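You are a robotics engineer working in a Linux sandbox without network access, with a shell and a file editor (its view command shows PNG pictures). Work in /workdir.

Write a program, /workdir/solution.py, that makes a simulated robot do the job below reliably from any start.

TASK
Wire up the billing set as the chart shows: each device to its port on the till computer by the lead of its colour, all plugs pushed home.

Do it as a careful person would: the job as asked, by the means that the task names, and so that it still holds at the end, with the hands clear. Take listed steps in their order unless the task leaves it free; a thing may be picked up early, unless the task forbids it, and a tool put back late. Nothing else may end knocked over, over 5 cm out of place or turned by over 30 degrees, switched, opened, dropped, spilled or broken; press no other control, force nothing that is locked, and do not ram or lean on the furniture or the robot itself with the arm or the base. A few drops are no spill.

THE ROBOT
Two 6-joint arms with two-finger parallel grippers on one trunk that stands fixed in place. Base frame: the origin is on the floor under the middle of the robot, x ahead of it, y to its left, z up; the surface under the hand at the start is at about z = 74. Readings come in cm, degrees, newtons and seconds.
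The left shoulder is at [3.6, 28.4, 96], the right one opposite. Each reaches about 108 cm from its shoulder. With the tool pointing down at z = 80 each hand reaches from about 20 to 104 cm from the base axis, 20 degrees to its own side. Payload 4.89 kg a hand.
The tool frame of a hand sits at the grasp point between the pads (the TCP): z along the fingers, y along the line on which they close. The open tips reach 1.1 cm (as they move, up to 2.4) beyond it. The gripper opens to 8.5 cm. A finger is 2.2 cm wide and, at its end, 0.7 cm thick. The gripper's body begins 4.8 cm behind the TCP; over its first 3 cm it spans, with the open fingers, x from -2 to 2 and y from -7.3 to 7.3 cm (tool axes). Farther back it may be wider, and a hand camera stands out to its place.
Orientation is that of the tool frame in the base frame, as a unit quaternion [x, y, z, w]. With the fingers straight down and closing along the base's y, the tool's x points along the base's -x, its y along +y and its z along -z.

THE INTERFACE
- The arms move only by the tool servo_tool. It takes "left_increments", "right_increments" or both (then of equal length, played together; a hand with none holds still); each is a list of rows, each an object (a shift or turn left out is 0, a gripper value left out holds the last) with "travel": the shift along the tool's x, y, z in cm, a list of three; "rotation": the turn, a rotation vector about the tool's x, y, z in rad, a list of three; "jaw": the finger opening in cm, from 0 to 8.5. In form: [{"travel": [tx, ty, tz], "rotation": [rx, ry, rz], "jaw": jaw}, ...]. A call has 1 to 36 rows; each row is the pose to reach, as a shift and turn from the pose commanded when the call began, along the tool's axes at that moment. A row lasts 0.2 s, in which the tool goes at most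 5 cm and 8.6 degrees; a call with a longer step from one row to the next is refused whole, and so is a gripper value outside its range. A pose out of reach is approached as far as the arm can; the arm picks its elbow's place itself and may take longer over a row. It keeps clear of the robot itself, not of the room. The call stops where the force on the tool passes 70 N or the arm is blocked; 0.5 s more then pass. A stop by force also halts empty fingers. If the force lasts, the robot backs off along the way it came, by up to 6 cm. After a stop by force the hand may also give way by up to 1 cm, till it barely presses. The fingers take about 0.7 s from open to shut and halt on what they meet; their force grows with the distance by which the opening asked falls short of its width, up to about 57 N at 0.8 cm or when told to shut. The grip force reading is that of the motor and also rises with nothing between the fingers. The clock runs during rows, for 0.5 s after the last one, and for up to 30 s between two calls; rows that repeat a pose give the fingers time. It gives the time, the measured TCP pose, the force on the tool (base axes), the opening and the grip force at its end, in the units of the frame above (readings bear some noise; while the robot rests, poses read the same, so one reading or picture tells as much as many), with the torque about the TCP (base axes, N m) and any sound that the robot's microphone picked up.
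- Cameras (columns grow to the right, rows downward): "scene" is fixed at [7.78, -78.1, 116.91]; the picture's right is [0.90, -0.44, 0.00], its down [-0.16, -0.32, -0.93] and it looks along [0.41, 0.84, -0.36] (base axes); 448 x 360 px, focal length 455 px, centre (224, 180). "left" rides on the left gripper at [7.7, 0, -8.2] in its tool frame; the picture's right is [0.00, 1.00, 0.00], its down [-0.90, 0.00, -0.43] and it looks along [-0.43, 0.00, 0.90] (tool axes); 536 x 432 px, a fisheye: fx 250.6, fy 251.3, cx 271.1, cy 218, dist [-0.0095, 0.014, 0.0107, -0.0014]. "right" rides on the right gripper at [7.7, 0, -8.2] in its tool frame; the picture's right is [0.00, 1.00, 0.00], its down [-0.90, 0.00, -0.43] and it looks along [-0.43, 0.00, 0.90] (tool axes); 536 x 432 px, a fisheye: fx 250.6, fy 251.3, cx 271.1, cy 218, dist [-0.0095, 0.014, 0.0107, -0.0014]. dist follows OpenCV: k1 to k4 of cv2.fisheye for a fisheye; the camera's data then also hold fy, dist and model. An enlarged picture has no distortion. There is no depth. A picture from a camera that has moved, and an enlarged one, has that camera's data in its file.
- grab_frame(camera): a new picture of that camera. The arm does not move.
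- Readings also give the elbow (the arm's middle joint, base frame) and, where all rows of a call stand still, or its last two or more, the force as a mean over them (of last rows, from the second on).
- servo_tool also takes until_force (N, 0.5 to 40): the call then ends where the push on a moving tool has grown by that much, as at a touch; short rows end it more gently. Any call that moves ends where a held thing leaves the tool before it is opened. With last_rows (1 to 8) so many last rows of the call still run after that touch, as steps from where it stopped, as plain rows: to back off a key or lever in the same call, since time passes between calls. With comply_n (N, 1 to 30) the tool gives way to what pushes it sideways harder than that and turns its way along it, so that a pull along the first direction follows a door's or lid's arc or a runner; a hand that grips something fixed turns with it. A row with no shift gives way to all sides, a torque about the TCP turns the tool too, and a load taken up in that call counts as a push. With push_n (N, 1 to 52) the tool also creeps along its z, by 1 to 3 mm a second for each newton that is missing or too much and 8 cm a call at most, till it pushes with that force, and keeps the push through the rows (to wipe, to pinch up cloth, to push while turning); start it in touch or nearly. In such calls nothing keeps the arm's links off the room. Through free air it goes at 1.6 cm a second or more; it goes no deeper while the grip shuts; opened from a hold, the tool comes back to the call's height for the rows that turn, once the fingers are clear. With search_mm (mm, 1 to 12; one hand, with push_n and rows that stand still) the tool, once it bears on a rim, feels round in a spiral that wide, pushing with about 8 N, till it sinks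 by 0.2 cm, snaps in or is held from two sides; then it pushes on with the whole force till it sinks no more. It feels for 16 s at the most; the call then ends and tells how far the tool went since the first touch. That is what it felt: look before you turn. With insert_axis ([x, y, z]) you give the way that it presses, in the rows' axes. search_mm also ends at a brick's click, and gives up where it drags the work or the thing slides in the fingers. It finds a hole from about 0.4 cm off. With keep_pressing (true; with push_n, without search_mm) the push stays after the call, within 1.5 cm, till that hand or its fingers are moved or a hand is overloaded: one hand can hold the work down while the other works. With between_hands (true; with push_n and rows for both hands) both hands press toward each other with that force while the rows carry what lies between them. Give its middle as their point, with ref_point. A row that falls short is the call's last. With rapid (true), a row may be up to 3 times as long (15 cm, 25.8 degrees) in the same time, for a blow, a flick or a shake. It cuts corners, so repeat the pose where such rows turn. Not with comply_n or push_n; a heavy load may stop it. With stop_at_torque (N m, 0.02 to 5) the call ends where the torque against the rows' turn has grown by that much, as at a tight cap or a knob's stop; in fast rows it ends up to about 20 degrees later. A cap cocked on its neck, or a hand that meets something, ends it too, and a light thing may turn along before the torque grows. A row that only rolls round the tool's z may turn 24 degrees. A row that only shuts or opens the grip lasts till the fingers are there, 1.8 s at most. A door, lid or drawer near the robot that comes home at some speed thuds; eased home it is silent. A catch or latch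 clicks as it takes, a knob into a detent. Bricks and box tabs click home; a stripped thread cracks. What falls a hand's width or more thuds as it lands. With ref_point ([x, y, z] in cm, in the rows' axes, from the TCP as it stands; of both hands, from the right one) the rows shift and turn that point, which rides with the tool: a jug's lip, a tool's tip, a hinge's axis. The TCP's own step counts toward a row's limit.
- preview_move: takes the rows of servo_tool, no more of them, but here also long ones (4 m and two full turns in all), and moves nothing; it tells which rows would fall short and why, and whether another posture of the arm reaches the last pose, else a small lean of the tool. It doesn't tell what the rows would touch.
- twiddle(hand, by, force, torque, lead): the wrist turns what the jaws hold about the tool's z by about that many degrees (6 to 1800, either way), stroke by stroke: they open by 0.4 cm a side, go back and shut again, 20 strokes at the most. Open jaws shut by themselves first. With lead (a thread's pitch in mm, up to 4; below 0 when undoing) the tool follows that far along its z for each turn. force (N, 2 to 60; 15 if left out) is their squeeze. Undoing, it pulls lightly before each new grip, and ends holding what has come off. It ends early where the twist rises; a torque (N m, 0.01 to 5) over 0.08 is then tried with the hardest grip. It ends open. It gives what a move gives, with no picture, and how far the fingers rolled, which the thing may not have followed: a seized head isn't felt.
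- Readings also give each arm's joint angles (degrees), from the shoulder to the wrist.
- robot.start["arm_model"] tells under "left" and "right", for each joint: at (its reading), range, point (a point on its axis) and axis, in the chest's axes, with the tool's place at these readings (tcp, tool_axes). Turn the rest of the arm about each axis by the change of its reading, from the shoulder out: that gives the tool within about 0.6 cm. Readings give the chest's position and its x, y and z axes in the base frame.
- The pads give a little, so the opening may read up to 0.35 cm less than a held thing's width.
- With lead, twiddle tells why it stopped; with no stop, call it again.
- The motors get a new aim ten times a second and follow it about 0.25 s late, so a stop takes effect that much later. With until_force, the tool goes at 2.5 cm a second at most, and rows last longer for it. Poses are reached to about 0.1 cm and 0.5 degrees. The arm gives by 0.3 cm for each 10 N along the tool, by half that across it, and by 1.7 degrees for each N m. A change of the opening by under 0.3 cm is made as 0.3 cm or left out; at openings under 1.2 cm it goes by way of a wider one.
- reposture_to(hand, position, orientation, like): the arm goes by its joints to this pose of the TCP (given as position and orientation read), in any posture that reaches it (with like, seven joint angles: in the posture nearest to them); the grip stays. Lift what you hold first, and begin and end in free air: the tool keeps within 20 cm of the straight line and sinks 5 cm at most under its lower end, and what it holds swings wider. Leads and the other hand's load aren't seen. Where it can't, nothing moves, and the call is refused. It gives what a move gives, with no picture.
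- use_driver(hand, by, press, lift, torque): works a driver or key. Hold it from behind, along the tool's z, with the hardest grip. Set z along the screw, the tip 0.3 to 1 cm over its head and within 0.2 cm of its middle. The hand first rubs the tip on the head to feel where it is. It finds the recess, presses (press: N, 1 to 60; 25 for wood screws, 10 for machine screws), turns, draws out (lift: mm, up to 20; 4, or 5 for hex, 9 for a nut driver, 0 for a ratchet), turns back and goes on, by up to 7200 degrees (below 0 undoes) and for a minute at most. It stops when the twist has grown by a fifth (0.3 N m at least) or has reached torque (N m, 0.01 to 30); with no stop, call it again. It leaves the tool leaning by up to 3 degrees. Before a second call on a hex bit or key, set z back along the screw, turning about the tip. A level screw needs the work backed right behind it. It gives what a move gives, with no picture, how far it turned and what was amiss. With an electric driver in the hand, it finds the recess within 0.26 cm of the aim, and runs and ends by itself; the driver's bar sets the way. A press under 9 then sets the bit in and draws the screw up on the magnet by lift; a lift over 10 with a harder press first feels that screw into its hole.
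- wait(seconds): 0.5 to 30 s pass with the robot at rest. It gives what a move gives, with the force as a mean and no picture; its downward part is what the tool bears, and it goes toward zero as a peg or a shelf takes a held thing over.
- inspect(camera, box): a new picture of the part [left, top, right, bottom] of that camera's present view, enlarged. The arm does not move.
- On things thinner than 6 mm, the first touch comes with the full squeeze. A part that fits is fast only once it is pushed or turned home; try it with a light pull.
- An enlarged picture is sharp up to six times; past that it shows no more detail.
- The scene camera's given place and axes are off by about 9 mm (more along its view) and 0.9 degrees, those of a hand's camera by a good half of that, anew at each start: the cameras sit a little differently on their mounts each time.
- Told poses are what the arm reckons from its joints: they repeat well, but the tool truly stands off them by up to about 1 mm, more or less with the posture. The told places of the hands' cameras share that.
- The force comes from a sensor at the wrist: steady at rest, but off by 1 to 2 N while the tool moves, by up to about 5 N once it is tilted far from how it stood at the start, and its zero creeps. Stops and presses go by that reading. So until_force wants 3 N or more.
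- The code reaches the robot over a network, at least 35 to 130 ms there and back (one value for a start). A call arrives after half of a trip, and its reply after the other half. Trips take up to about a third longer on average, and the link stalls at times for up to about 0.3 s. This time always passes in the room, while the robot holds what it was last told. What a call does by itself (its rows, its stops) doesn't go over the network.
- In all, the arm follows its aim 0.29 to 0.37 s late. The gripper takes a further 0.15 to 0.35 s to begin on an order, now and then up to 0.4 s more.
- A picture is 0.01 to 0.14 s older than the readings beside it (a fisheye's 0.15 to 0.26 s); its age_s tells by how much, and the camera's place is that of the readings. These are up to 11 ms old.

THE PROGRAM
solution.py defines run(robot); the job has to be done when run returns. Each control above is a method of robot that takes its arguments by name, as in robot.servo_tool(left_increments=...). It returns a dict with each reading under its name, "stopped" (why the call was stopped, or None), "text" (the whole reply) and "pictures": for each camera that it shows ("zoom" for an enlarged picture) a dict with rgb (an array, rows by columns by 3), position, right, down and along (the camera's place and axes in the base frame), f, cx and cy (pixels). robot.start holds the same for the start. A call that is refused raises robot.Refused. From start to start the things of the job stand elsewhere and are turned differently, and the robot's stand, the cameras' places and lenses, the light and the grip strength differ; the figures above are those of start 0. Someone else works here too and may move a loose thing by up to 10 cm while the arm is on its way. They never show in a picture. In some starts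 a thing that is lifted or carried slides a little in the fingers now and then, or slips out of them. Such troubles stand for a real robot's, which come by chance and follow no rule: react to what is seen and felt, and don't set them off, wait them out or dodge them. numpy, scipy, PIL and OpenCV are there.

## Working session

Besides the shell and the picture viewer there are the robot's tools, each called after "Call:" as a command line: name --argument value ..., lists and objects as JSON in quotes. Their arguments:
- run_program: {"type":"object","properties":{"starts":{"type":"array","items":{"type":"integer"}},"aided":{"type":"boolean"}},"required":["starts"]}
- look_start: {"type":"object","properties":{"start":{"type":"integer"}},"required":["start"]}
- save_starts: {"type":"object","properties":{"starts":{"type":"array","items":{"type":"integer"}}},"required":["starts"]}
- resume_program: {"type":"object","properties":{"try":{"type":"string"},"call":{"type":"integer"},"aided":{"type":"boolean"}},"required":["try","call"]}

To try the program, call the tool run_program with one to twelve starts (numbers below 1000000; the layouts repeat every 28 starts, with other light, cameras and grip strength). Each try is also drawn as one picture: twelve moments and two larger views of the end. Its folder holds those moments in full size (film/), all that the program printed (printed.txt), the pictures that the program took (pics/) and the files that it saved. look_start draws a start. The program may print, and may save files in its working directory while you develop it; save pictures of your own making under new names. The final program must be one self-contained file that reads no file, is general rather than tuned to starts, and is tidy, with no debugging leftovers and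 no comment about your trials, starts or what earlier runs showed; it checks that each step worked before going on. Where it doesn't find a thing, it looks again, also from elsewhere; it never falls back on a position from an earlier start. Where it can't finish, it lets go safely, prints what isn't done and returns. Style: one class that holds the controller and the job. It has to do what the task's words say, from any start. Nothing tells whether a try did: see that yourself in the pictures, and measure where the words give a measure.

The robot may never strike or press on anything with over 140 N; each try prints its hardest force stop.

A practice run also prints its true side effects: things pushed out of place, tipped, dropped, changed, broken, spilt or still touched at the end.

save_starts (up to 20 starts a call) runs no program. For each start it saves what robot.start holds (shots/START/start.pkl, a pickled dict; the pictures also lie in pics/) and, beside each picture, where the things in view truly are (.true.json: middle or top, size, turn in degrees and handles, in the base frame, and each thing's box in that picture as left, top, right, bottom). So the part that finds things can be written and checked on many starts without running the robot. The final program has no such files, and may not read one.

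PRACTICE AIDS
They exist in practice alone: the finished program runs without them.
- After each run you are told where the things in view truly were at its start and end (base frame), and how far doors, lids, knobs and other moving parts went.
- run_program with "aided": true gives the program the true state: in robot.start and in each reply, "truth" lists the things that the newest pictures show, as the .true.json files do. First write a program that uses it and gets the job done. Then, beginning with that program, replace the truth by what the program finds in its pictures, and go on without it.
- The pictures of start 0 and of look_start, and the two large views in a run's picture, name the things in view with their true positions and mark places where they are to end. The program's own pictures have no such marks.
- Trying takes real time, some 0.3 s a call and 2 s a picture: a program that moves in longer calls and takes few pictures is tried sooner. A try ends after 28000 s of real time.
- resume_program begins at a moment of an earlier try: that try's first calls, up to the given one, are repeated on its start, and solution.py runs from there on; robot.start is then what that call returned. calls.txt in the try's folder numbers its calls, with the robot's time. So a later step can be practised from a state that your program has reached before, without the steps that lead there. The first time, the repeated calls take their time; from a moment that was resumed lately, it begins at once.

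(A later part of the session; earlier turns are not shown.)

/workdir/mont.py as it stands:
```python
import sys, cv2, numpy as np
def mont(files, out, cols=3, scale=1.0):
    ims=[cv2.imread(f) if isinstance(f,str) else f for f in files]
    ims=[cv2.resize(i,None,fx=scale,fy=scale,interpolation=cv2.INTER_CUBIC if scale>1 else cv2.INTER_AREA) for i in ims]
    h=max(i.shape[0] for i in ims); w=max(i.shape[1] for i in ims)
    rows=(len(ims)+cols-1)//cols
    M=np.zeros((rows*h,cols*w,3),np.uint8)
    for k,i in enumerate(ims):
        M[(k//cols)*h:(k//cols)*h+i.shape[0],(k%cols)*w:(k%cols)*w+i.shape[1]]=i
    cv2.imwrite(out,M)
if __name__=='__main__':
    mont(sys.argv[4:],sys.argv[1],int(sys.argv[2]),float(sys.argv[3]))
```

View /workdir/view/a.png

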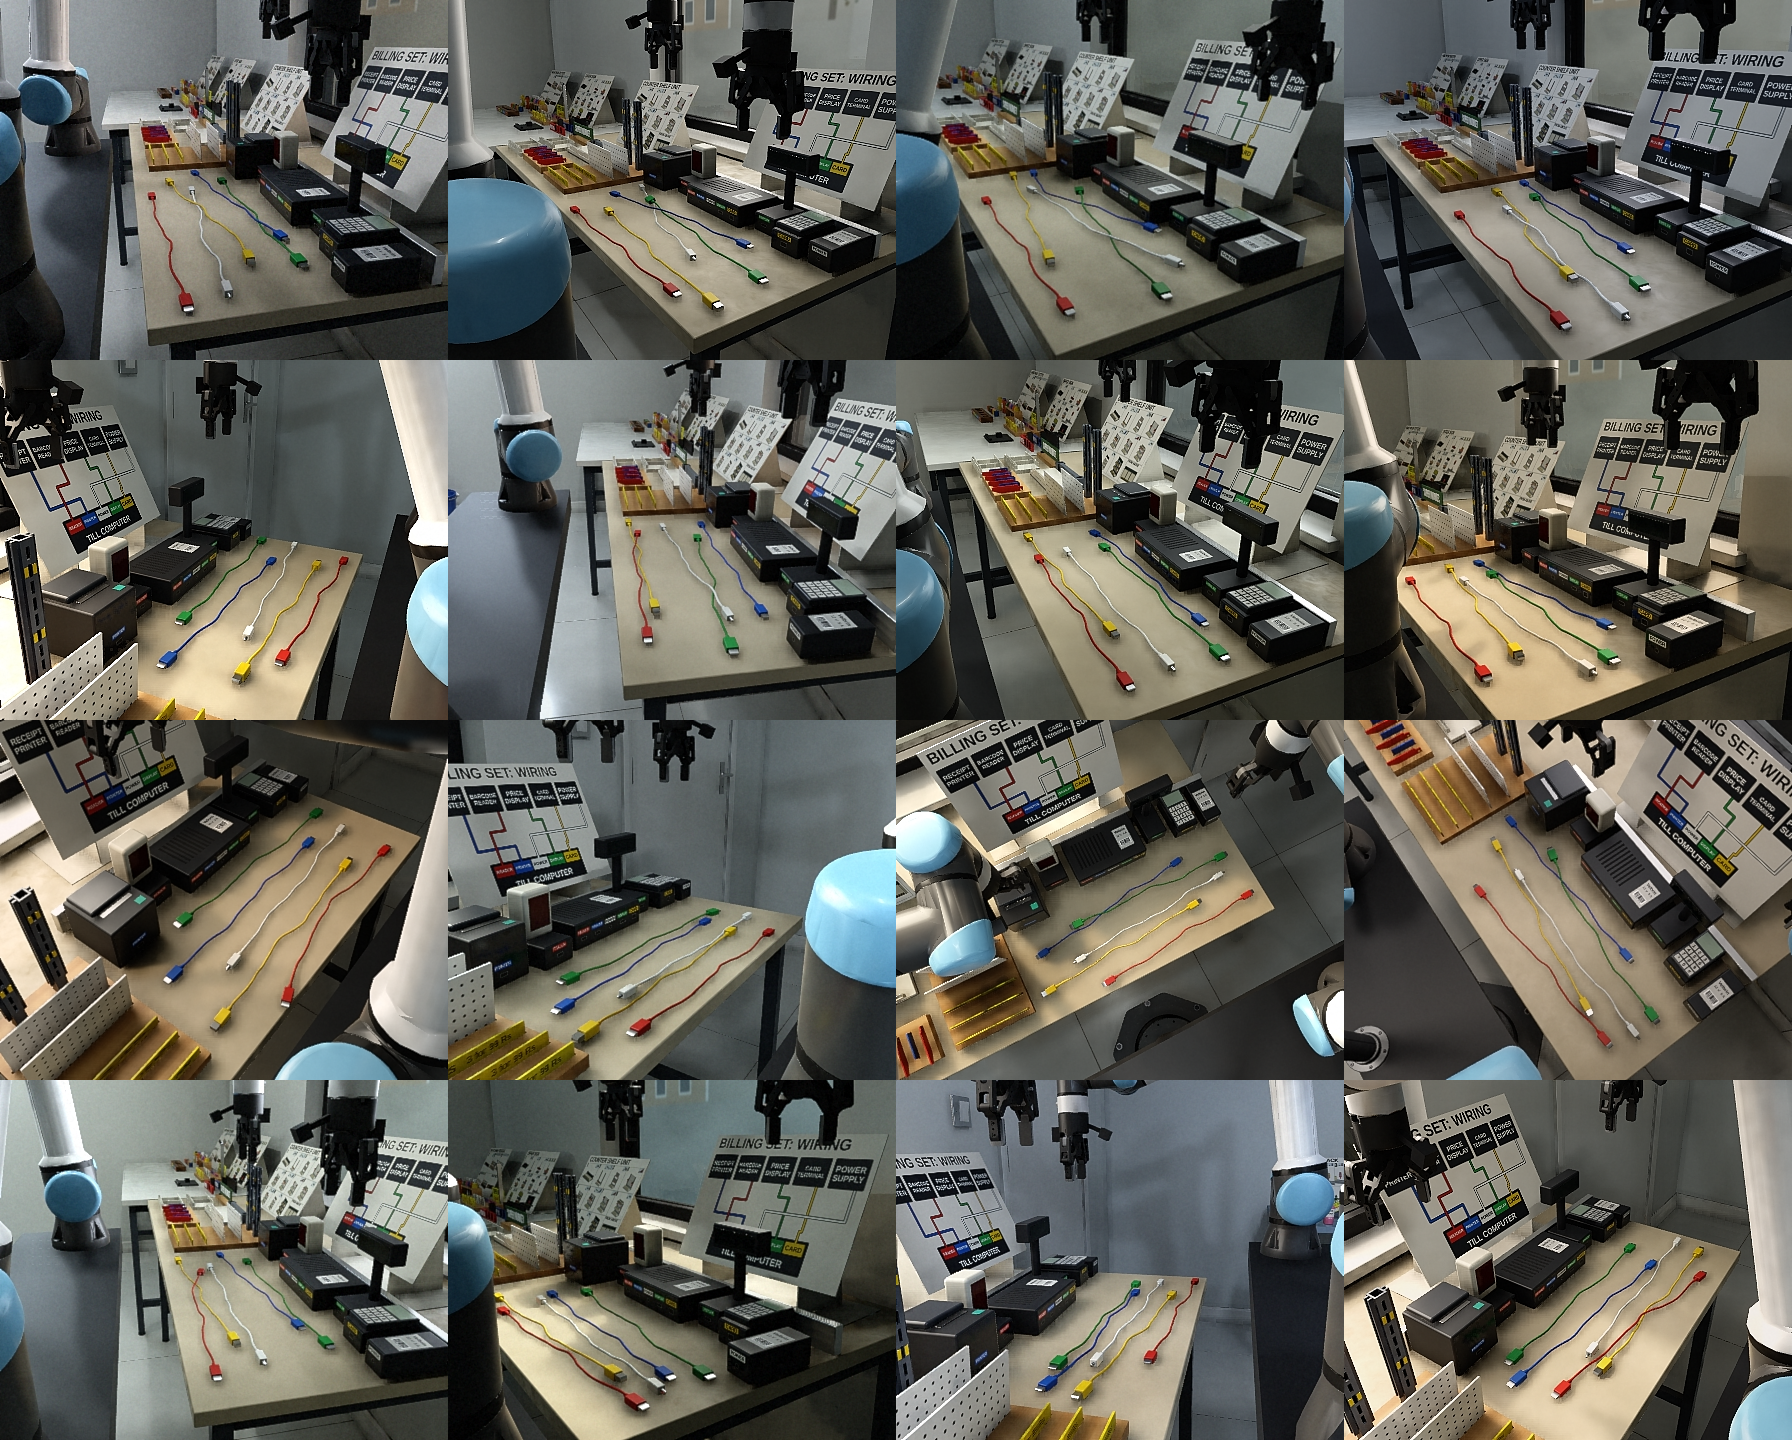

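View /workdir/view/b.png

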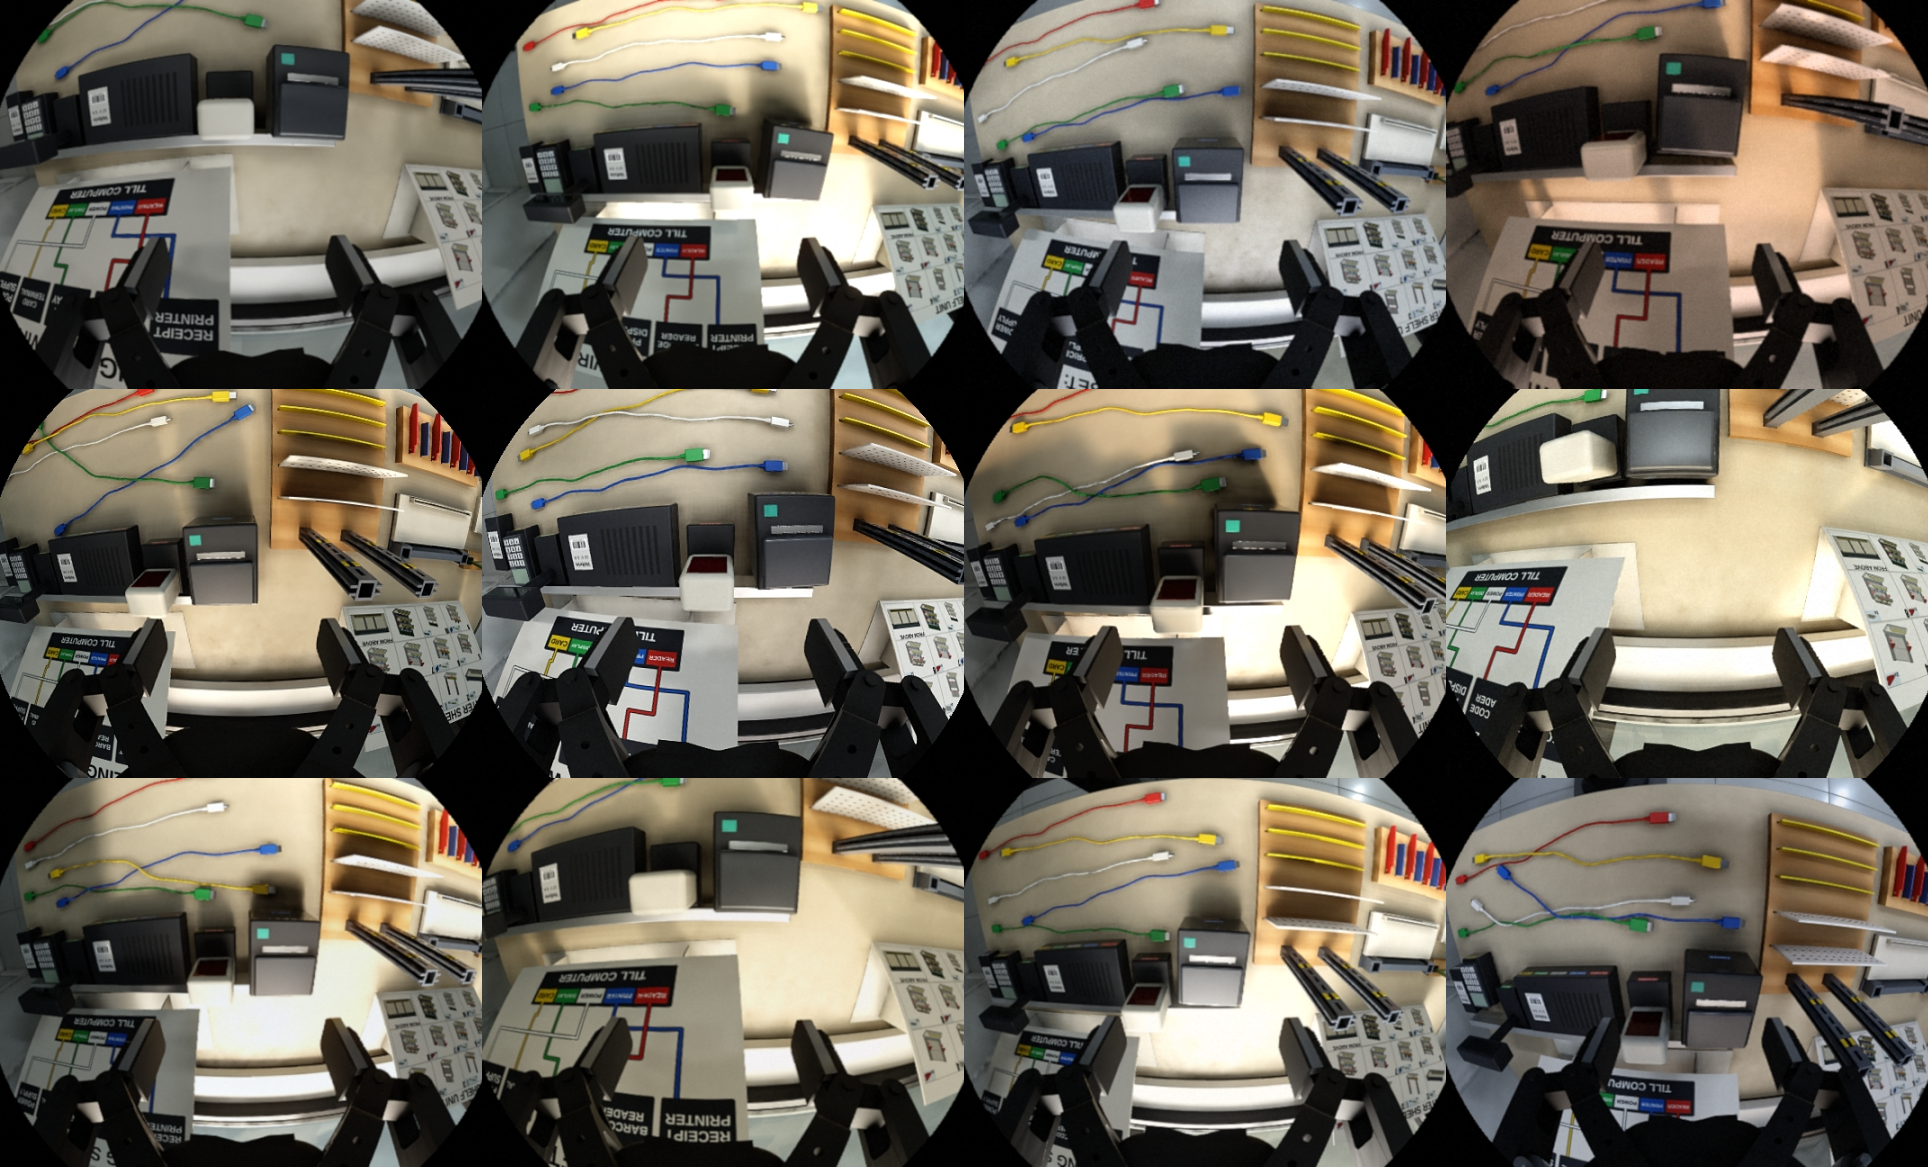

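```bash
cd /workdir; cat > lib.py <<'E'
import numpy as np, cv2, pickle, json
from scipy.spatial.transform import Rotation as Rot

def tool_R(yaw=0.0, tilt=0.0, roll=0.0):
    """fingers down, camera on robot side; tilt>0: fingers point forward"""
    D=np.array([[-1,0,0],[0,1,0],[0,0,-1.0]])
    return Rot.from_euler('z',yaw,degrees=True).as_matrix()@Rot.from_euler('x',roll,degrees=True).as_matrix()@Rot.from_euler('y',-tilt,degrees=True).as_matrix()@D

class X:
    def __init__(s,robot):
        s.r=robot; s.last=robot.start; s.n=0; s.log=[]
    def pose(s,h):
        return np.array(s.last[h+'_position'],float), Rot.from_quat(s.last[h+'_orientation']).as_matrix()
    def go(s,h,p=None,R=None,jaw=None,step=4.0,ang=8.0,hold=0,**kw):
        p0,R0=s.pose(h)
        p=p0 if p is None else np.array(p,float); R=R0 if R is None else R
        while True:
            p0,R0=s.pose(h)
            t=R0.T@(p-p0); rv=Rot.from_matrix(R0.T@R).as_rotvec()
            n=max(1,int(np.ceil(max(np.linalg.norm(t)/step,np.degrees(np.linalg.norm(rv))/ang))))
            m=min(n,36-hold)
            rows=[dict(travel=list(t*k/n),rotation=list(rv*k/n)) for k in range(1,m+1)]
            if jaw is not None:
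                for r in rows: r['jaw']=jaw
            rows+= [rows[-1]]*hold
            s.last=s.r.servo_tool(**{h+'_increments':rows},**kw)
            if m==n or s.last['stopped']: break
        s.show(h)
        return s.last
    def show(s,h,tag=''):
        L=s.last
        print(tag,h,L['clock'],L[h+'_position'],'F',L[h+'_contact_force'],'T',L[h+'_wrist_torque'],'w',L[h+'_width'],L[h+'_grip_force'],L['stopped'],list(L['pictures']))
    def keep(s,res,name):
        pickle.dump(res,open(f'{s.n:03d}_{name}.pkl','wb')); s.n+=1
        return res
E
cat > mk.sh <<'E'
#!/bin/bash
cat lib.py $1 > solution.py
E
chmod +x mk.sh
cat > e1.py <<'E'
def run(robot):
    x=X(robot)
    print(robot.start.get('truth'))
    x.go('left',[45,25,100],tool_R())
    x.go('right',[44,-20,95],tool_R())
    r=x.go('right',[46,0,84],tool_R(0,30))
    print(r['text'])
    r=x.keep(robot.grab_frame(camera='right'),'a'); print(r['text']); print(r.get('truth'))
    r=x.go('right',[49,0,79],tool_R(0,30))
    r=x.keep(robot.grab_frame(camera='right'),'b'); print(r.get('truth'))
    r=x.keep(robot.inspect(camera='right',box=[100,100,436,332]),'c'); print(r['text'])
    print({k:v for k,v in r['pictures']['zoom'].items() if k!='rgb'})
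    r=x.keep(robot.inspect(camera='right',box=[220,160,320,240]),'d')
    x.go('right',[49,-22,79],tool_R(0,30))
    r=x.keep(robot.grab_frame(camera='right'),'e'); print(r.get('truth'))
    r=x.keep(robot.inspect(camera='right',box=[100,100,436,332]),'f')
    x.go('right',[40,-25,95],tool_R(0,0))
    x.go('left',[48,20,90],tool_R(0,30))
    x.go('left',[48,20,79],tool_R(0,30))
    r=x.keep(robot.grab_frame(camera='left'),'g'); print(r.get('truth'))
    r=x.keep(robot.inspect(camera='left',box=[100,100,436,332]),'h')
E
./mk.sh e1.py
```

```text
(no output)
```

Call:
run_program --starts '[0]' --aided true

```text
start 0: the program ran to its end; ended at 13 s after 16 calls; force stops 0; side effects: none; picture: runs/004_start0/film.png
truly, at the start (base frame, cm): blue lead middle [42.8, 2.9, 74.3]; blue plug middle [37.6, 24.1, 74.5], turned 5.0 degrees; blue plug middle [48.9, -18.2, 74.5], turned -166.0 degrees; red lead middle [26.8, -5.5, 74.3]; red plug middle [27.2, 16.6, 74.5], turned -1.0 degrees; red plug middle [26.6, -27.6, 74.5], turned 179.0 degrees; green lead middle [39.9, -1.7, 74.4]; green plug middle [45.4, 19.6, 74.6], turned -15.0 degrees; green plug middle [39.6, -23.1, 74.6], turned -164.0 degrees; yellow lead middle [31.8, -3.5, 74.3]; yellow plug middle [31.6, 18.8, 74.7], turned 1.0 degrees; yellow plug middle [32.0, -25.8, 74.7], turned -179.0 degrees; white lead middle [37.0, -7.2, 74.3]; white plug middle [37.2, 14.9, 74.6], turned -1.0 degrees; white plug middle [36.8, -29.3, 74.6], turned 179.0 degrees; bar code reader middle [59.2, 15.8, 80.7], turned -90.0 degrees
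truly, at the end (base frame, cm): blue lead middle [42.8, 2.9, 74.3]; blue plug middle [37.6, 24.1, 74.5], turned 5.0 degrees; blue plug middle [48.9, -18.2, 74.5], turned -166.0 degrees; red lead middle [26.8, -5.5, 74.3]; red plug middle [27.2, 16.6, 74.5], turned -1.0 degrees; red plug middle [26.6, -27.6, 74.5], turned 179.0 degrees; green lead middle [39.9, -1.7, 74.4]; green plug middle [45.4, 19.6, 74.6], turned -15.0 degrees; green plug middle [39.6, -23.1, 74.6], turned -164.0 degrees; yellow lead middle [31.8, -3.5, 74.3]; yellow plug middle [31.6, 18.8, 74.7], turned 1.0 degrees; yellow plug middle [32.0, -25.8, 74.7], turned -179.0 degrees; white lead middle [37.0, -7.2, 74.3]; white plug middle [37.2, 14.9, 74.6], turned -1.0 degrees; white plug middle [36.8, -29.3, 74.6], turned 179.0 degrees; receipt printer middle [57.7, 26.8, 79.3], turned -90.0 degrees
2, -0.01] w 8.51 0.1 None []
 left 11.9 [48.0, 20.04, 90.05] F [0.8, 0.1, -1.3] T [-0.02, -0.01, 0.01] w 8.51 0.0 None []
 left 13.2 [47.88, 19.98, 78.91] F [0.3, -0.2, 0.1] T [0.02, 0.03, 0.04] w 8.51 0.2 None []
[{'name': 'blue lead', 'centre': [42.8, 2.9, 74.3], 'corners': [[37.7, 22.0, 74.5], [48.4, -16.2, 74.5], [48.4, -16.2, 74.5], [37.7, 22.0, 74.5]], 'top_z': 74.5}, {'name': 'blue plug', 'centre': [37.6, 24.1, 74.5], 'size': [1.7, 1.1, 4.6], 'yaw': 5.0, 'tilt': 90, 'foot_top_z': [74.0, 75.1]}, {'name': 'blue plug', 'centre': [48.9, -18.2, 74.5], 'size': [1.7, 1.1, 4.6], 'yaw': -166.0, 'tilt': 90, 'foot_top_z': [74.0, 75.1]}, {'name': 'red lead', 'centre': [26.8, -5.5, 74.3], 'corners': [[27.2, 14.5, 74.5], [26.6, -25.5, 74.5], [26.6, -25.5, 74.5], [27.2, 14.5, 74.5]], 'top_z': 74.5}, {'name': 'red plug', 'centre': [27.2, 16.6, 74.5], 'size': [1.7, 1.1, 4.6], 'yaw': -1.0, 'tilt': 90, 'foot_top_z':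 [74.0, 75.1]}, {'name': 'red plug', 'centre': [26.6, -27.6, 74.5], 'size': [1.7, 1.1, 4.6], 'yaw': 179.0, 'tilt': 90, 'foot_top_z': [74.0, 75.1]}, {'name': 'green lead', 'centre': [39.9, -1.7, 74.4], 'corners': [[39.0, -21.1, 74.6], [39.0, -21.1, 74.6], [44.8, 17.6, 74.6], [44.8, 17.6, 74.6]], 'top_z': 74.6}, {'name': 'green plug', 'centre': [45.4, 19.6, 74.6], 'size': [2.0, 1.2, 4.6], 'yaw': -15.0, 'tilt': 90, 'foot_top_z': [74.0, 75.2]}, {'name': 'green plug', 'centre': [39.6, -23.1, 74.6], 'size': [2.0, 1.2, 4.6], 'yaw': -164.0, 'tilt': 90, 'foot_top_z': [74.0, 75.2]}, {'name': 'yellow lead', 'centre': [31.8, -3.5, 74.3], 'corners': [[31.6, 16.5, 74.7], [32.0, -23.5, 74.7], [32.0, -23.5, 74.7], [31.6, 16.5, 74.7]], 'top_z': 74.7}, {'name': 'yellow plug', 'centre': [31.6, 18.8, 74.7], 'size': [1.6, 1.4, 5.0], 'yaw': 1.0, 'tilt': 90, 'foot_top_z': [74.0, 75.4]}, {'name': 'yellow plug', 'centre': [32.0, -25.8, 74.7], 'size': [1.6, 1.4, 5.0], 'yaw': -179.0, 'tilt': 90, 'foot_top_z': [74.0, 75.4]}, {'name': 'white lead', 'centre': [37.0, -7.2, 74.3], 'corners': [[37.2, 12.8, 74.6], [36.8, -27.2, 74.6], [36.8, -27.2, 74.6], [37.2, 12.8, 74.6]], 'top_z': 74.7}, {'name': 'white plug', 'centre': [37.2, 14.9, 74.6], 'size': [1.3, 1.3, 4.6], 'yaw': -1.0, 'tilt': 90, 'foot_top_z': [74.0, 75.3]}, {'name': 'white plug', 'centre': [36.8, -29.3, 74.6], 'size': [1.3, 1.3, 4.6], 'yaw': 179.0, 'tilt': 90, 'foot_top_z': [74.0, 75.3]}, {'name': 'receipt printer', 'centre': [57.7, 26.8, 79.3], 'size': [10.5, 12.5, 10.7], 'yaw': -90.0, 'tilt': 0, 'foot_top_z': [74.0, 84.7]}]
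```

```bash
cd /workdir; ls -R runs/004_start0; cat runs/004_start0/calls.txt | cut -c1-200; grep -v "^\[{" runs/004_start0/printed.txt | cut -c1-300
```

```text
runs/004_start0:
000_a.pkl
001_b.pkl
002_c.pkl
003_d.pkl
004_e.pkl
005_f.pkl
006_g.pkl
007_h.pkl
calls.txt
film
film.png
pics
printed.txt
solution.py

runs/004_start0/film:
00_0s.png
01_0s.png
02_5s.png
03_5s.png
04_5s.png
05_5s.png
06_10s.png
07_10s.png
08_10s.png
09_10s.png
10_13s.png
11_13s.png

runs/004_start0/pics:
000_left.json
000_left.png
000_right.json
000_right.png
000_scene.json
000_scene.png
005_right.json
005_right.png
007_right.json
007_right.png
008_zoom.json
008_zoom.png
009_zoom.json
009_zoom.png
011_right.json
011_right.png
012_zoom.json
012_zoom.png
017_left.json
017_left.png
018_zoom.json
018_zoom.png
1 1.8 s servo_tool
2 3.3 s servo_tool
3 5.2 s servo_tool
4 5.2 s grab_frame
5 6.4 s servo_tool
6 6.4 s grab_frame
7 6.7 s inspect
8 6.8 s inspect
9 8.6 s servo_tool
10 8.7 s grab_frame
11 8.8 s inspect
12 10.4 s servo_tool
13 11.9 s servo_tool
14 13.2 s servo_tool
15 13.2 s grab_frame
16 13.3 s inspect
 left 1.8 [44.9, 25.0, 99.95] F [0.7, -0.2, 0.5] T [0.05, 0.1, 0.0] w 8.51 0.1 None []
 right 3.3 [43.98, -20.0, 94.97] F [0.4, 0.4, 0.4] T [-0.04, 0.06, 0.01] w 8.51 0.1 None []
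 right 5.2 [46.04, -0.03, 84.03] F [1.3, -0.5, -0.7] T [0.06, 0.08, 0.05] w 8.51 0.0 None []
clock: 5.2
left_position: [44.95, 24.95, 99.99]
left_orientation: [0.0, 1.0, 0.0, 0.0]
left_contact_force: [0.4, -0.2, 0.2]
left_wrist_torque: [0.02, 0.07, 0.0]
left_width: 8.51
left_grip_force: 0.1
left_joint angles: [5.2, -8.5, 0.0, 119.2, 110.6, 90.0, 5.2]
left_elbow: [-0.3, 41.91, 138.0]
right_position: [46.04, -0.03, 84.03]
right_orientation: [0.001, 0.966, -0.001, 0.258]
right_contact_force: [1.3, -0.5, -0.7]
right_wrist_torque: [0.06, 0.08, 0.05]
right_width: 8.51
right_grip_force: 0.0
right_joint angles: [41.0, 26.0, 0.0, 121.8, 171.1, 109.2, 37.1]
right_elbow: [19.61, -29.31, 134.2]
right joints allow a turn about the tool's z of: [130.0, -210.0]
chest position: [-0.02, -0.03, 96.02]
chest axes: [[1.0, 0.0001, 0.0001], [-0.0001, 1.0, 0.0001], [-0.0001, -0.0001, 1.0]]
taken
 right 6.4 [49.08, 0.07, 79.0] F [1.2, -0.2, -0.8] T [0.02, 0.08, 0.02] w 8.51 0.0 None []
1.23 times; it has an f, cx and cy of its own
{'position': array([3.842e+01, 7.000e-02, 8.215e+01]), 'right': array([0.0029, 1.    , 0.0014]), 'down': array([ 0.5678, -0.0028,  0.8231]), 'along': array([ 0.8231, -0.0017, -0.5678]), 'f': 307.7, 'cx': 274.7, 'cy': 271.6, 'age_s': 0.174}
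 right 8.6 [49.05, -22.02, 79.01] F [0.4, 0.8, -0.8] T [-0.08, -0.02, -0.07] w 8.51 0.1 None []
 right 10.4 [39.97, -25.03, 94.95] F [-0.1, -0.3, 0.1] T [0.06, -0.02, -0.01] w 8.51 0.1 None []
 left 11.9 [48.0, 20.04, 90.05] F [0.8, 0.1, -1.3] T [-0.02, -0.01, 0.01] w 8.51 0.0 None []
 left 13.2 [47.88, 19.98, 78.91] F [0.3, -0.2, 0.1] T [0.02, 0.03, 0.04] w 8.51 0.2 None []
```

View /workdir/runs/004_start0/film.png

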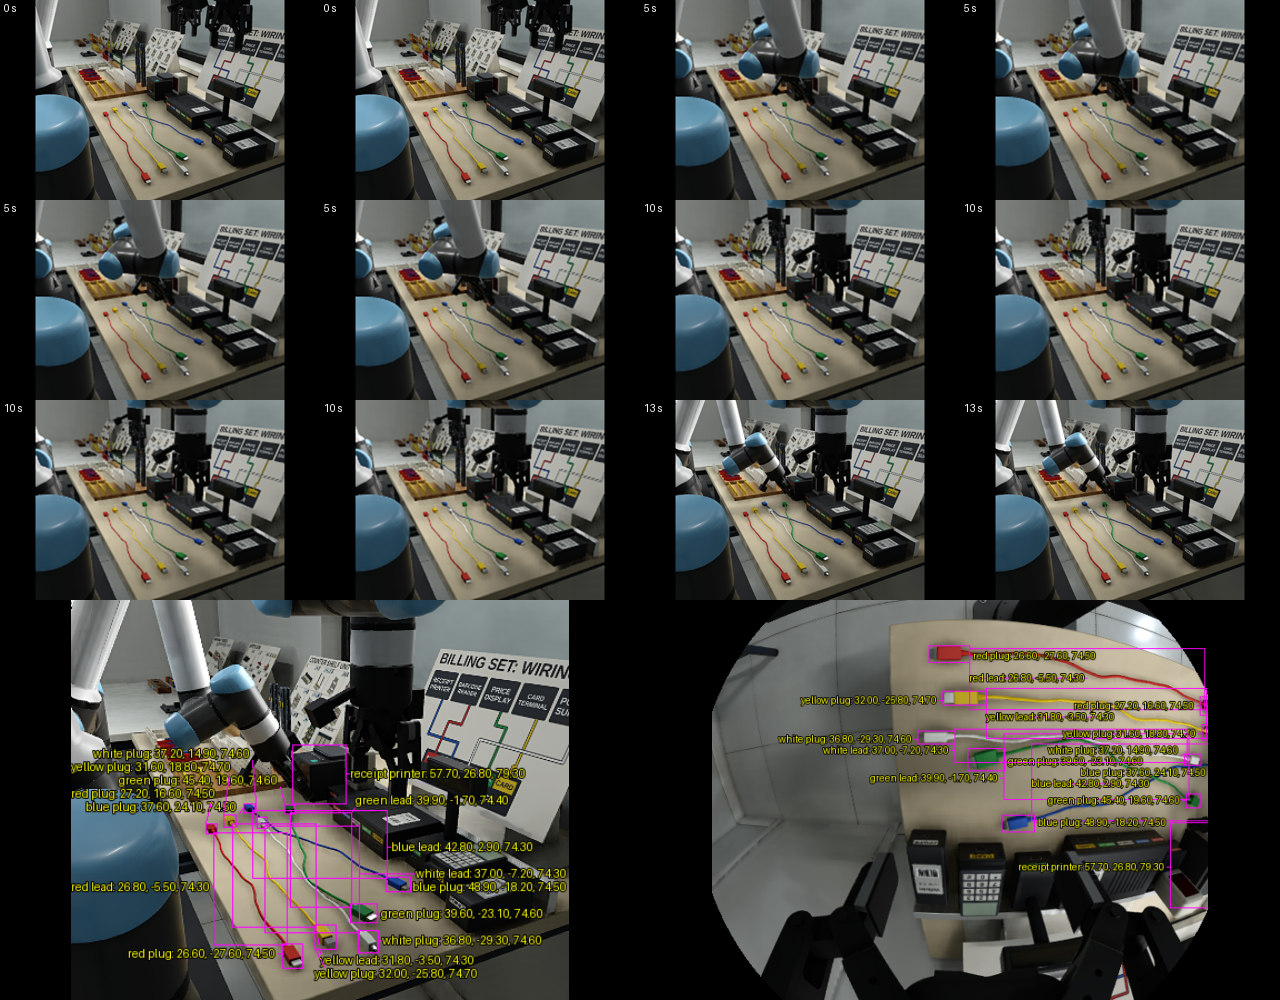

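```bash
cd /workdir; python3 - <<'E'
import cv2,glob
from mont import mont
fs=sorted(glob.glob('runs/004_start0/pics/0[01]*.png'))[3:]
print(fs,[cv2.imread(f).shape for f in fs])
mont([cv2.imread(f)[::-1,::-1].copy() for f in fs],'view/a.png',3,1.2)
E
```

```text
['runs/004_start0/pics/005_right.png', 'runs/004_start0/pics/007_right.png', 'runs/004_start0/pics/008_zoom.png', 'runs/004_start0/pics/009_zoom.png', 'runs/004_start0/pics/011_right.png', 'runs/004_start0/pics/012_zoom.png', 'runs/004_start0/pics/017_left.png', 'runs/004_start0/pics/018_zoom.png'] [(432, 536, 3), (432, 536, 3), (536, 536, 3), (536, 536, 3), (432, 536, 3), (536, 536, 3), (432, 536, 3), (536, 536, 3)]
```

View /workdir/view/a.png

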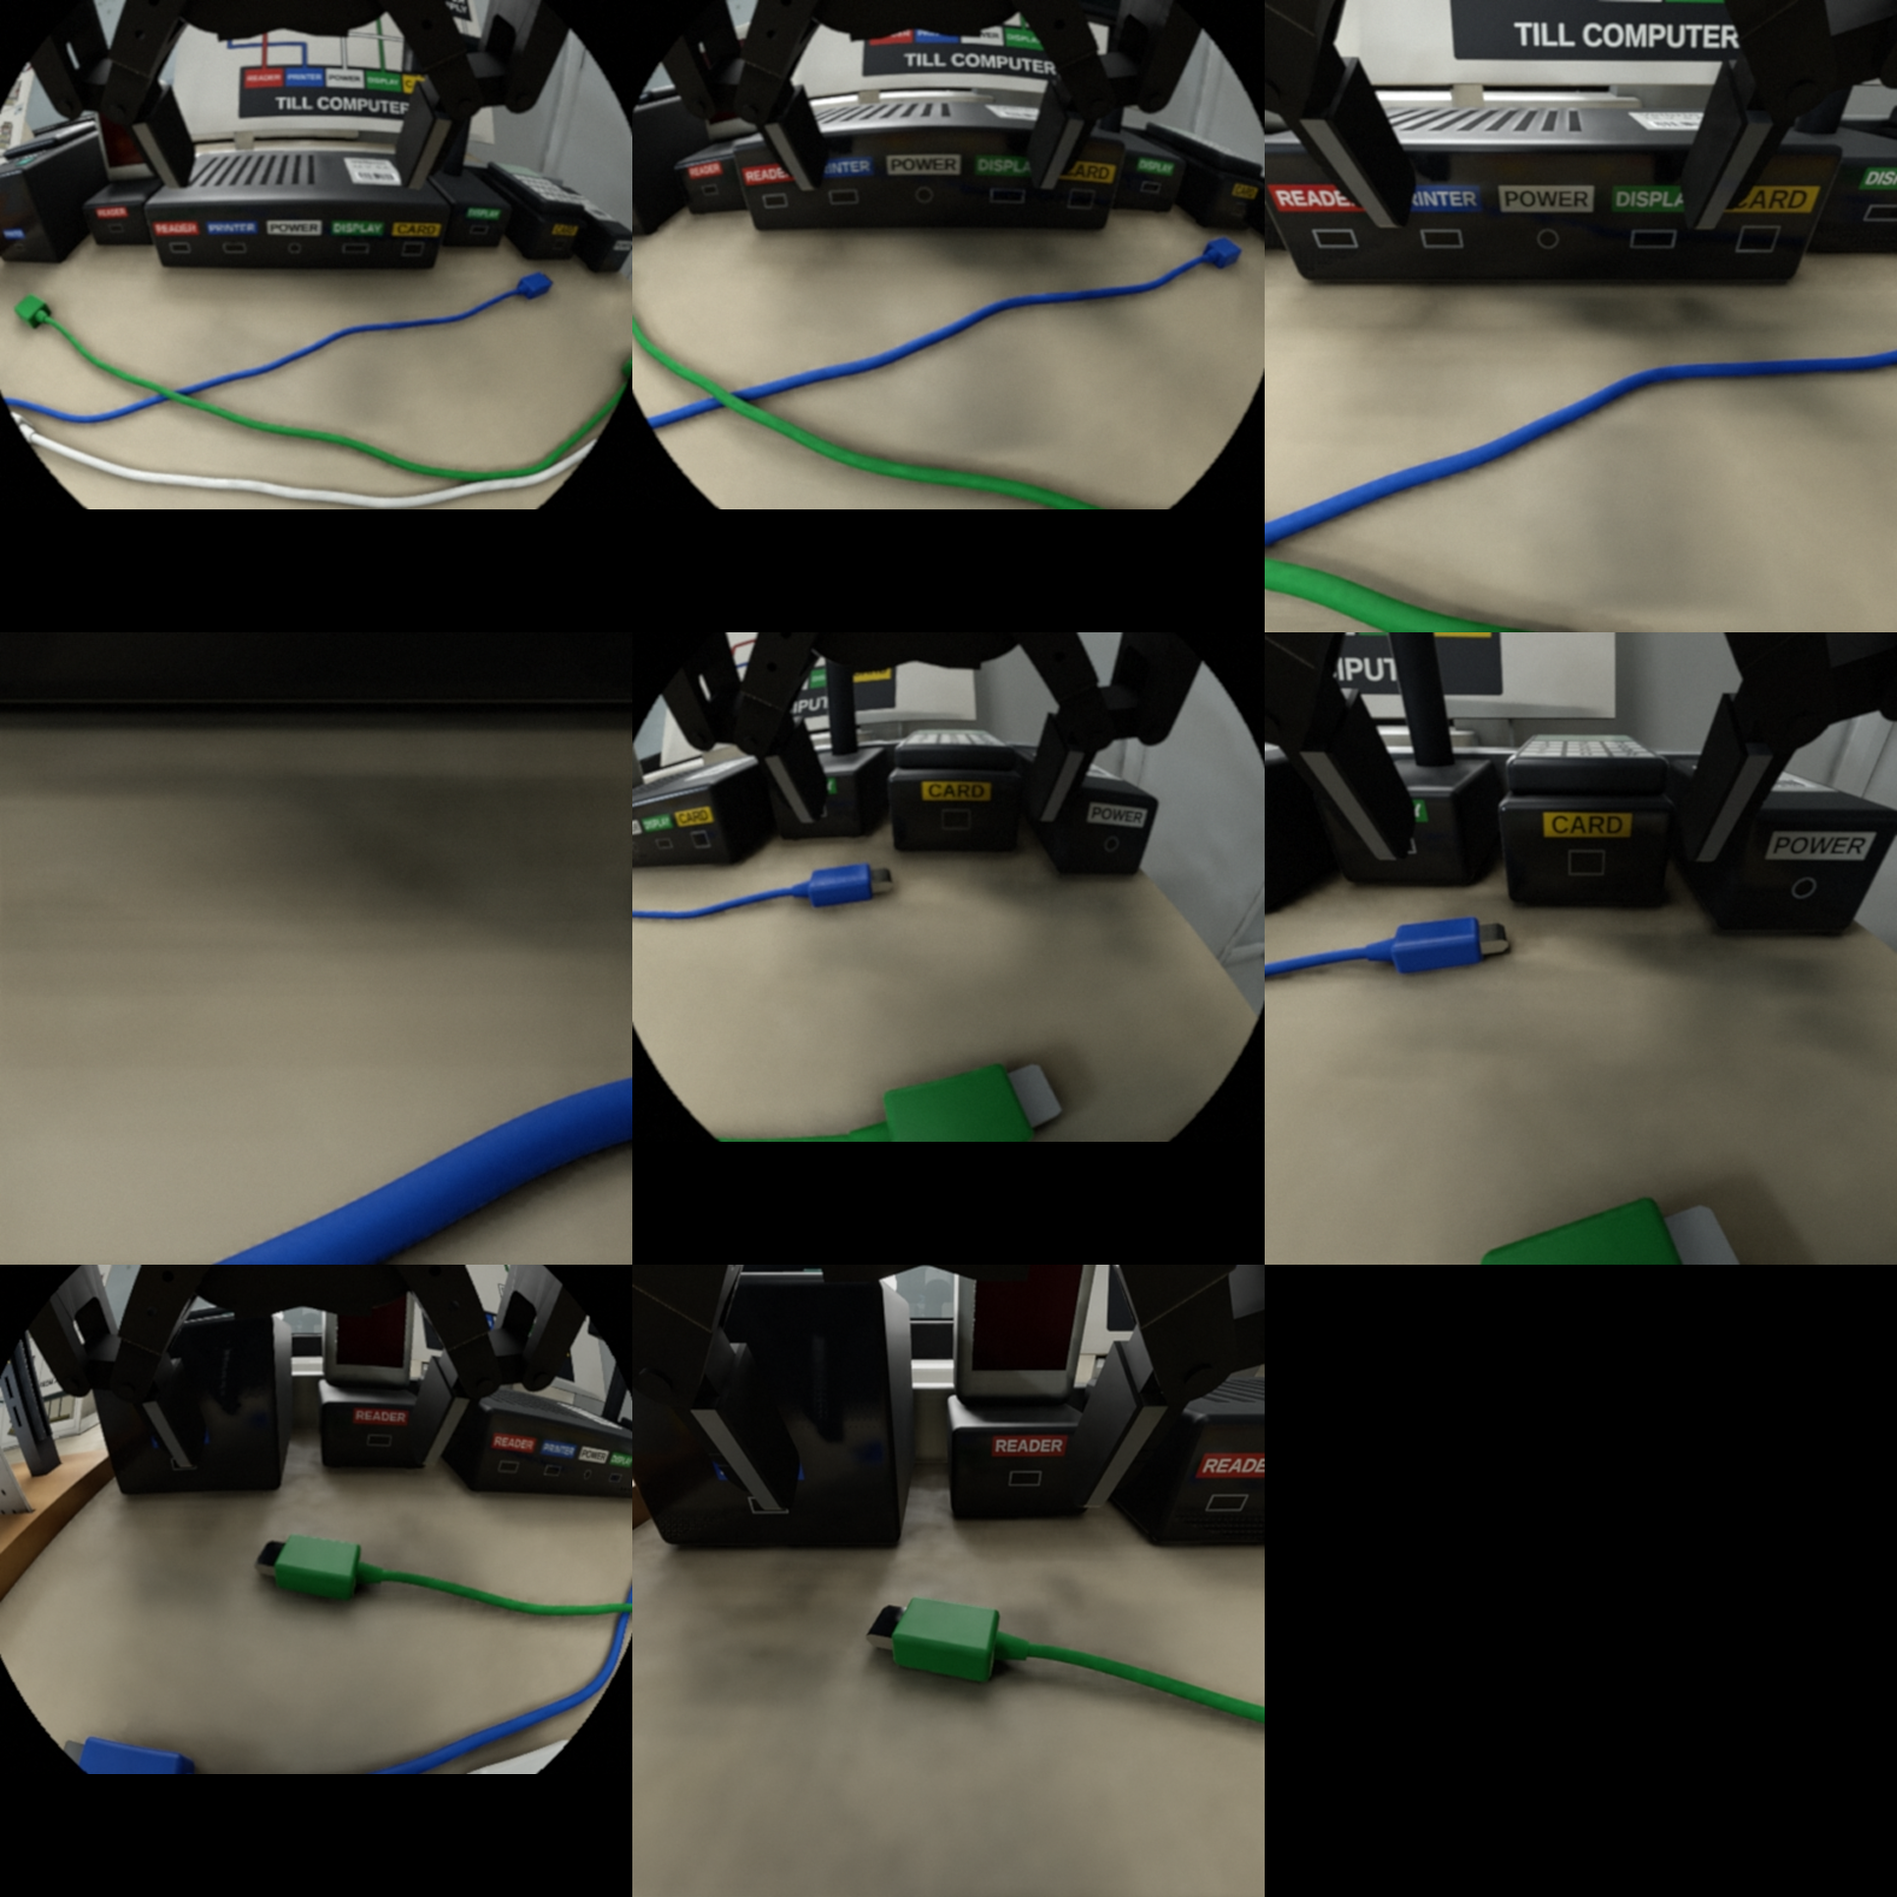

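```bash
cd /workdir; cat >> lib.py <<'E'

def project(c,P):
    d=np.atleast_2d(np.asarray(P,float))-np.asarray(c['position'])
    x=d@np.asarray(c['right']); y=d@np.asarray(c['down']); z=d@np.asarray(c['along'])
    if c.get('model')=='fisheye':
        r=np.hypot(x,y)+1e-12; th=np.arctan2(r,z); k=c['dist']
        td=th*(1+k[0]*th**2+k[1]*th**4+k[2]*th**6+k[3]*th**8)
        return np.stack([c['cx']+c['f']*td*x/r,c['cy']+c['fy']*td*y/r],1)
    return np.stack([c['cx']+c['f']*x/z,c['cy']+c['f']*y/z],1)
def rays(c,uv):
    uv=np.atleast_2d(np.asarray(uv,float))
    x=(uv[:,0]-c['cx'])/c['f']; y=(uv[:,1]-c['cy'])/c.get('fy',c['f'])
    if c.get('model')=='fisheye':
        td=np.hypot(x,y)+1e-12; th=td.copy(); k=c['dist']
        for _ in range(8): th=td/(1+k[0]*th**2+k[1]*th**4+k[2]*th**6+k[3]*th**8)
        s=np.sin(th)/td; v=np.stack([x*s,y*s,np.cos(th)],1)
    else:
        v=np.stack([x,y,np.ones_like(x)],1); v/=np.linalg.norm(v,axis=1)[:,None]
    return v@np.array([c['right'],c['down'],c['along']])
def zoom_at(x,h,P,half,name='z'):
    p,R=x.pose(h)
    c=dict(x.r.start['pictures'][h]); p0=np.array(x.r.start[h+'_position']); R0=Rot.from_quat(x.r.start[h+'_orientation']).as_matrix()
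    c['position']=p+R@R0.T@(c['position']-p0)
    for k in('right','down','along'): c[k]=R@R0.T@c[k]
    u,v=project(c,P)[0]
    r=x.r.inspect(camera=h,box=[int(u-half),int(v-half),int(u+half),int(v+half)])
    r['pose']=(p,R); r['hand']=h
    return x.keep(r,name)
E
cat > e2.py <<'E'
def run(robot):
    x=X(robot)
    x.go('left',[45,35,100],tool_R())
    x.go('right',[44,-20,95],tool_R())
    x.go('right',[46,1,86],tool_R(0,45))
    for y in (8,4,1,-3,-6):
        x.go('right',[50,y,80],tool_R(0,45),hold=2)
        zoom_at(x,'right',[52,y,76.5],48,'till')
    x.go('right',[44,-20,90],tool_R(0,30))
    x.go('right',[30,-35,90],tool_R(90,30))
    for p in ([26.6,-29,74.5],[32,-27.5,74.7],[36.8,-31,74.6],[40.2,-24.6,74.6]):
        x.go('right',[p[0]+1,p[1]+1,78.5],tool_R(90,45),hold=2)
        zoom_at(x,'right',p,44,'tip')
    x.go('right',[35,-28,86],tool_R(0,0))
    for p in ([26.6,-27.6,74.5],[32,-25.8,74.7],[36.8,-29.3,74.6],[39.6,-23.1,74.6]):
        x.go('right',[p[0]+7.7,p[1],79],tool_R(0,0),hold=2)
        zoom_at(x,'right',p,70,'top')
E
./mk.sh e2.py
```

```text
(no output)
```

Call:
run_program --starts '[0]'

```text
start 0: the program ran to its end; ended at 32 s after 32 calls; force stops 0; side effects: none; picture: runs/005_start0/film.png
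truly, at the start (base frame, cm): blue lead middle [42.8, 2.9, 74.3]; blue plug middle [37.6, 24.1, 74.5], turned 5.0 degrees; blue plug middle [48.9, -18.2, 74.5], turned -166.0 degrees; red lead middle [26.8, -5.5, 74.3]; red plug middle [27.2, 16.6, 74.5], turned -1.0 degrees; red plug middle [26.6, -27.6, 74.5], turned 179.0 degrees; green lead middle [39.9, -1.7, 74.4]; green plug middle [45.4, 19.6, 74.6], turned -15.0 degrees; green plug middle [39.6, -23.1, 74.6], turned -164.0 degrees; yellow lead middle [31.8, -3.5, 74.3]; yellow plug middle [31.6, 18.8, 74.7], turned 1.0 degrees; yellow plug middle [32.0, -25.8, 74.7], turned -179.0 degrees; white lead middle [37.0, -7.2, 74.3]; white plug middle [37.2, 14.9, 74.6], turned -1.0 degrees; white plug middle [36.8, -29.3, 74.6], turned 179.0 degrees; bar code reader middle [59.2, 15.8, 80.7], turned -90.0 degrees
truly, at the end (base frame, cm): blue lead middle [42.8, 2.9, 74.3]; blue plug middle [37.6, 24.1, 74.5], turned 5.0 degrees; blue plug middle [48.9, -18.2, 74.5], turned -166.0 degrees; red lead middle [26.8, -5.5, 74.3]; red plug middle [27.2, 16.6, 74.5], turned -1.0 degrees; red plug middle [26.6, -27.6, 74.5], turned 179.0 degrees; green lead middle [39.9, -1.7, 74.4]; green plug middle [45.4, 19.6, 74.6], turned -15.0 degrees; green plug middle [39.6, -23.1, 74.6], turned -164.0 degrees; yellow lead middle [31.8, -3.5, 74.3]; yellow plug middle [31.6, 18.8, 74.7], turned 1.0 degrees; yellow plug middle [32.0, -25.8, 74.7], turned -179.0 degrees; white lead middle [37.0, -7.2, 74.3]; white plug middle [37.2, 14.9, 74.6], turned -1.0 degrees; white plug middle [36.8, -29.3, 74.6], turned 179.0 degrees; card terminal middle [58.2, -23.4, 76.9], turned -90.0 degrees
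 left 2.0 [44.92, 34.99, 99.93] F [0.9, -0.1, -0.7] T [0.04, 0.12, 0.0] w 8.51 0.1 None []
 right 3.5 [44.0, -20.01, 94.99] F [0.4, -0.1, -0.2] T [0.01, 0.05, 0.0] w 8.51 0.0 None []
 right 5.3 [46.08, 0.96, 85.99] F [2.4, -0.2, -1.6] T [0.03, 0.04, 0.02] w 8.51 0.1 None []
 right 7.0 [49.92, 8.09, 80.0] F [1.7, -0.3, -1.9] T [0.05, -0.05, 0.03] w 8.51 0.0 None []
 right 8.5 [50.06, 3.96, 80.02] F [2.4, 0.5, -1.7] T [-0.04, 0.05, -0.06] w 8.51 0.0 None []
 right 9.8 [49.92, 1.0, 80.02] F [1.7, 0.2, -1.7] T [-0.02, -0.03, -0.04] w 8.51 0.1 None []
 right 11.3 [50.03, -3.0, 80.0] F [1.4, -0.5, -1.4] T [0.07, -0.03, 0.05] w 8.51 0.1 None []
 right 12.6 [49.95, -5.97, 79.9] F [2.4, -0.3, -1.3] T [0.05, 0.1, 0.02] w 8.51 0.1 None []
 right 14.3 [43.99, -20.03, 90.04] F [1.4, -0.4, -1.5] T [0.06, 0.05, 0.01] w 8.51 0.0 None []
 right 17.4 [31.27, -33.58, 90.1] F [0.2, -0.5, -0.7] T [0.1, 0.02, 0.04] w 8.51 0.1 None []
 right 18.2 [31.28, -33.57, 90.11] F [0.5, -0.4, -0.6] T [0.09, 0.04, 0.05] w 8.51 0.2 None []
 right 20.1 [32.94, -26.55, 78.54] F [1.2, -1.3, -0.5] T [0.16, 0.1, 0.12] w 8.51 0.1 None []
 right 21.6 [37.81, -30.03, 78.4] F [1.2, -1.1, -0.6] T [0.14, 0.09, 0.12] w 8.51 0.1 None []
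 right 23.1 [41.18, -23.51, 78.52] F [0.8, -0.8, -1.2] T [0.2, 0.05, 0.09] w 8.51 0.0 None []
 right 26.4 [35.04, -28.09, 86.05] F [0.5, 0.7, 0.4] T [-0.09, 0.08, 0.0] w 8.51 0.0 None []
 right 27.9 [34.22, -27.46, 78.94] F [0.3, 0.1, 0.2] T [-0.02, 0.03, 0.01] w 8.51 0.0 None []
 right 29.4 [39.71, -25.86, 79.06] F [-0.5, 0.0, 0.9] T [-0.01, -0.06, 0.0] w 8.51 0.0 None []
 right 30.9 [44.51, -29.29, 78.98] F [-0.1, 0.7, 0.5] T [-0.1, 0.0, 0.0] w 8.51 0.0 None []
 right 32.4 [47.28, -23.02, 78.99] F [-0.2, 0.4, 0.2] T [-0.05, -0.02, -0.01] w 8.51 0.0 None []
```

```bash
cd /workdir; grep -A3 -i "stopp\|short" runs/005_start0/printed.txt | head; python3 - <<'E'
import cv2,glob,pickle
from mont import mont
fs=sorted(glob.glob('runs/005_start0/*.pkl'))
R=[pickle.load(open(f,'rb')) for f in fs]
print([(r['text'][:12],r['pictures']['zoom']['rgb'].shape) for r in R])
mont([r['pictures']['zoom']['rgb'][::-1,::-1,::-1].copy() for r in R],'view/a.png',5,0.7)
E
```

```text
[('5.40 times; ', (536, 536, 3)), ('5.41 times; ', (536, 536, 3)), ('5.39 times; ', (536, 536, 3)), ('5.39 times; ', (536, 536, 3)), ('5.39 times; ', (536, 536, 3)), ('5.04 times; ', (536, 536, 3)), ('5.88 times; ', (536, 536, 3)), ('5.88 times; ', (536, 536, 3)), ('5.87 times; ', (536, 536, 3)), ('2.87 times; ', (536, 536, 3)), ('2.84 times; ', (536, 536, 3)), ('2.85 times; ', (536, 536, 3)), ('2.85 times; ', (536, 536, 3))]
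```

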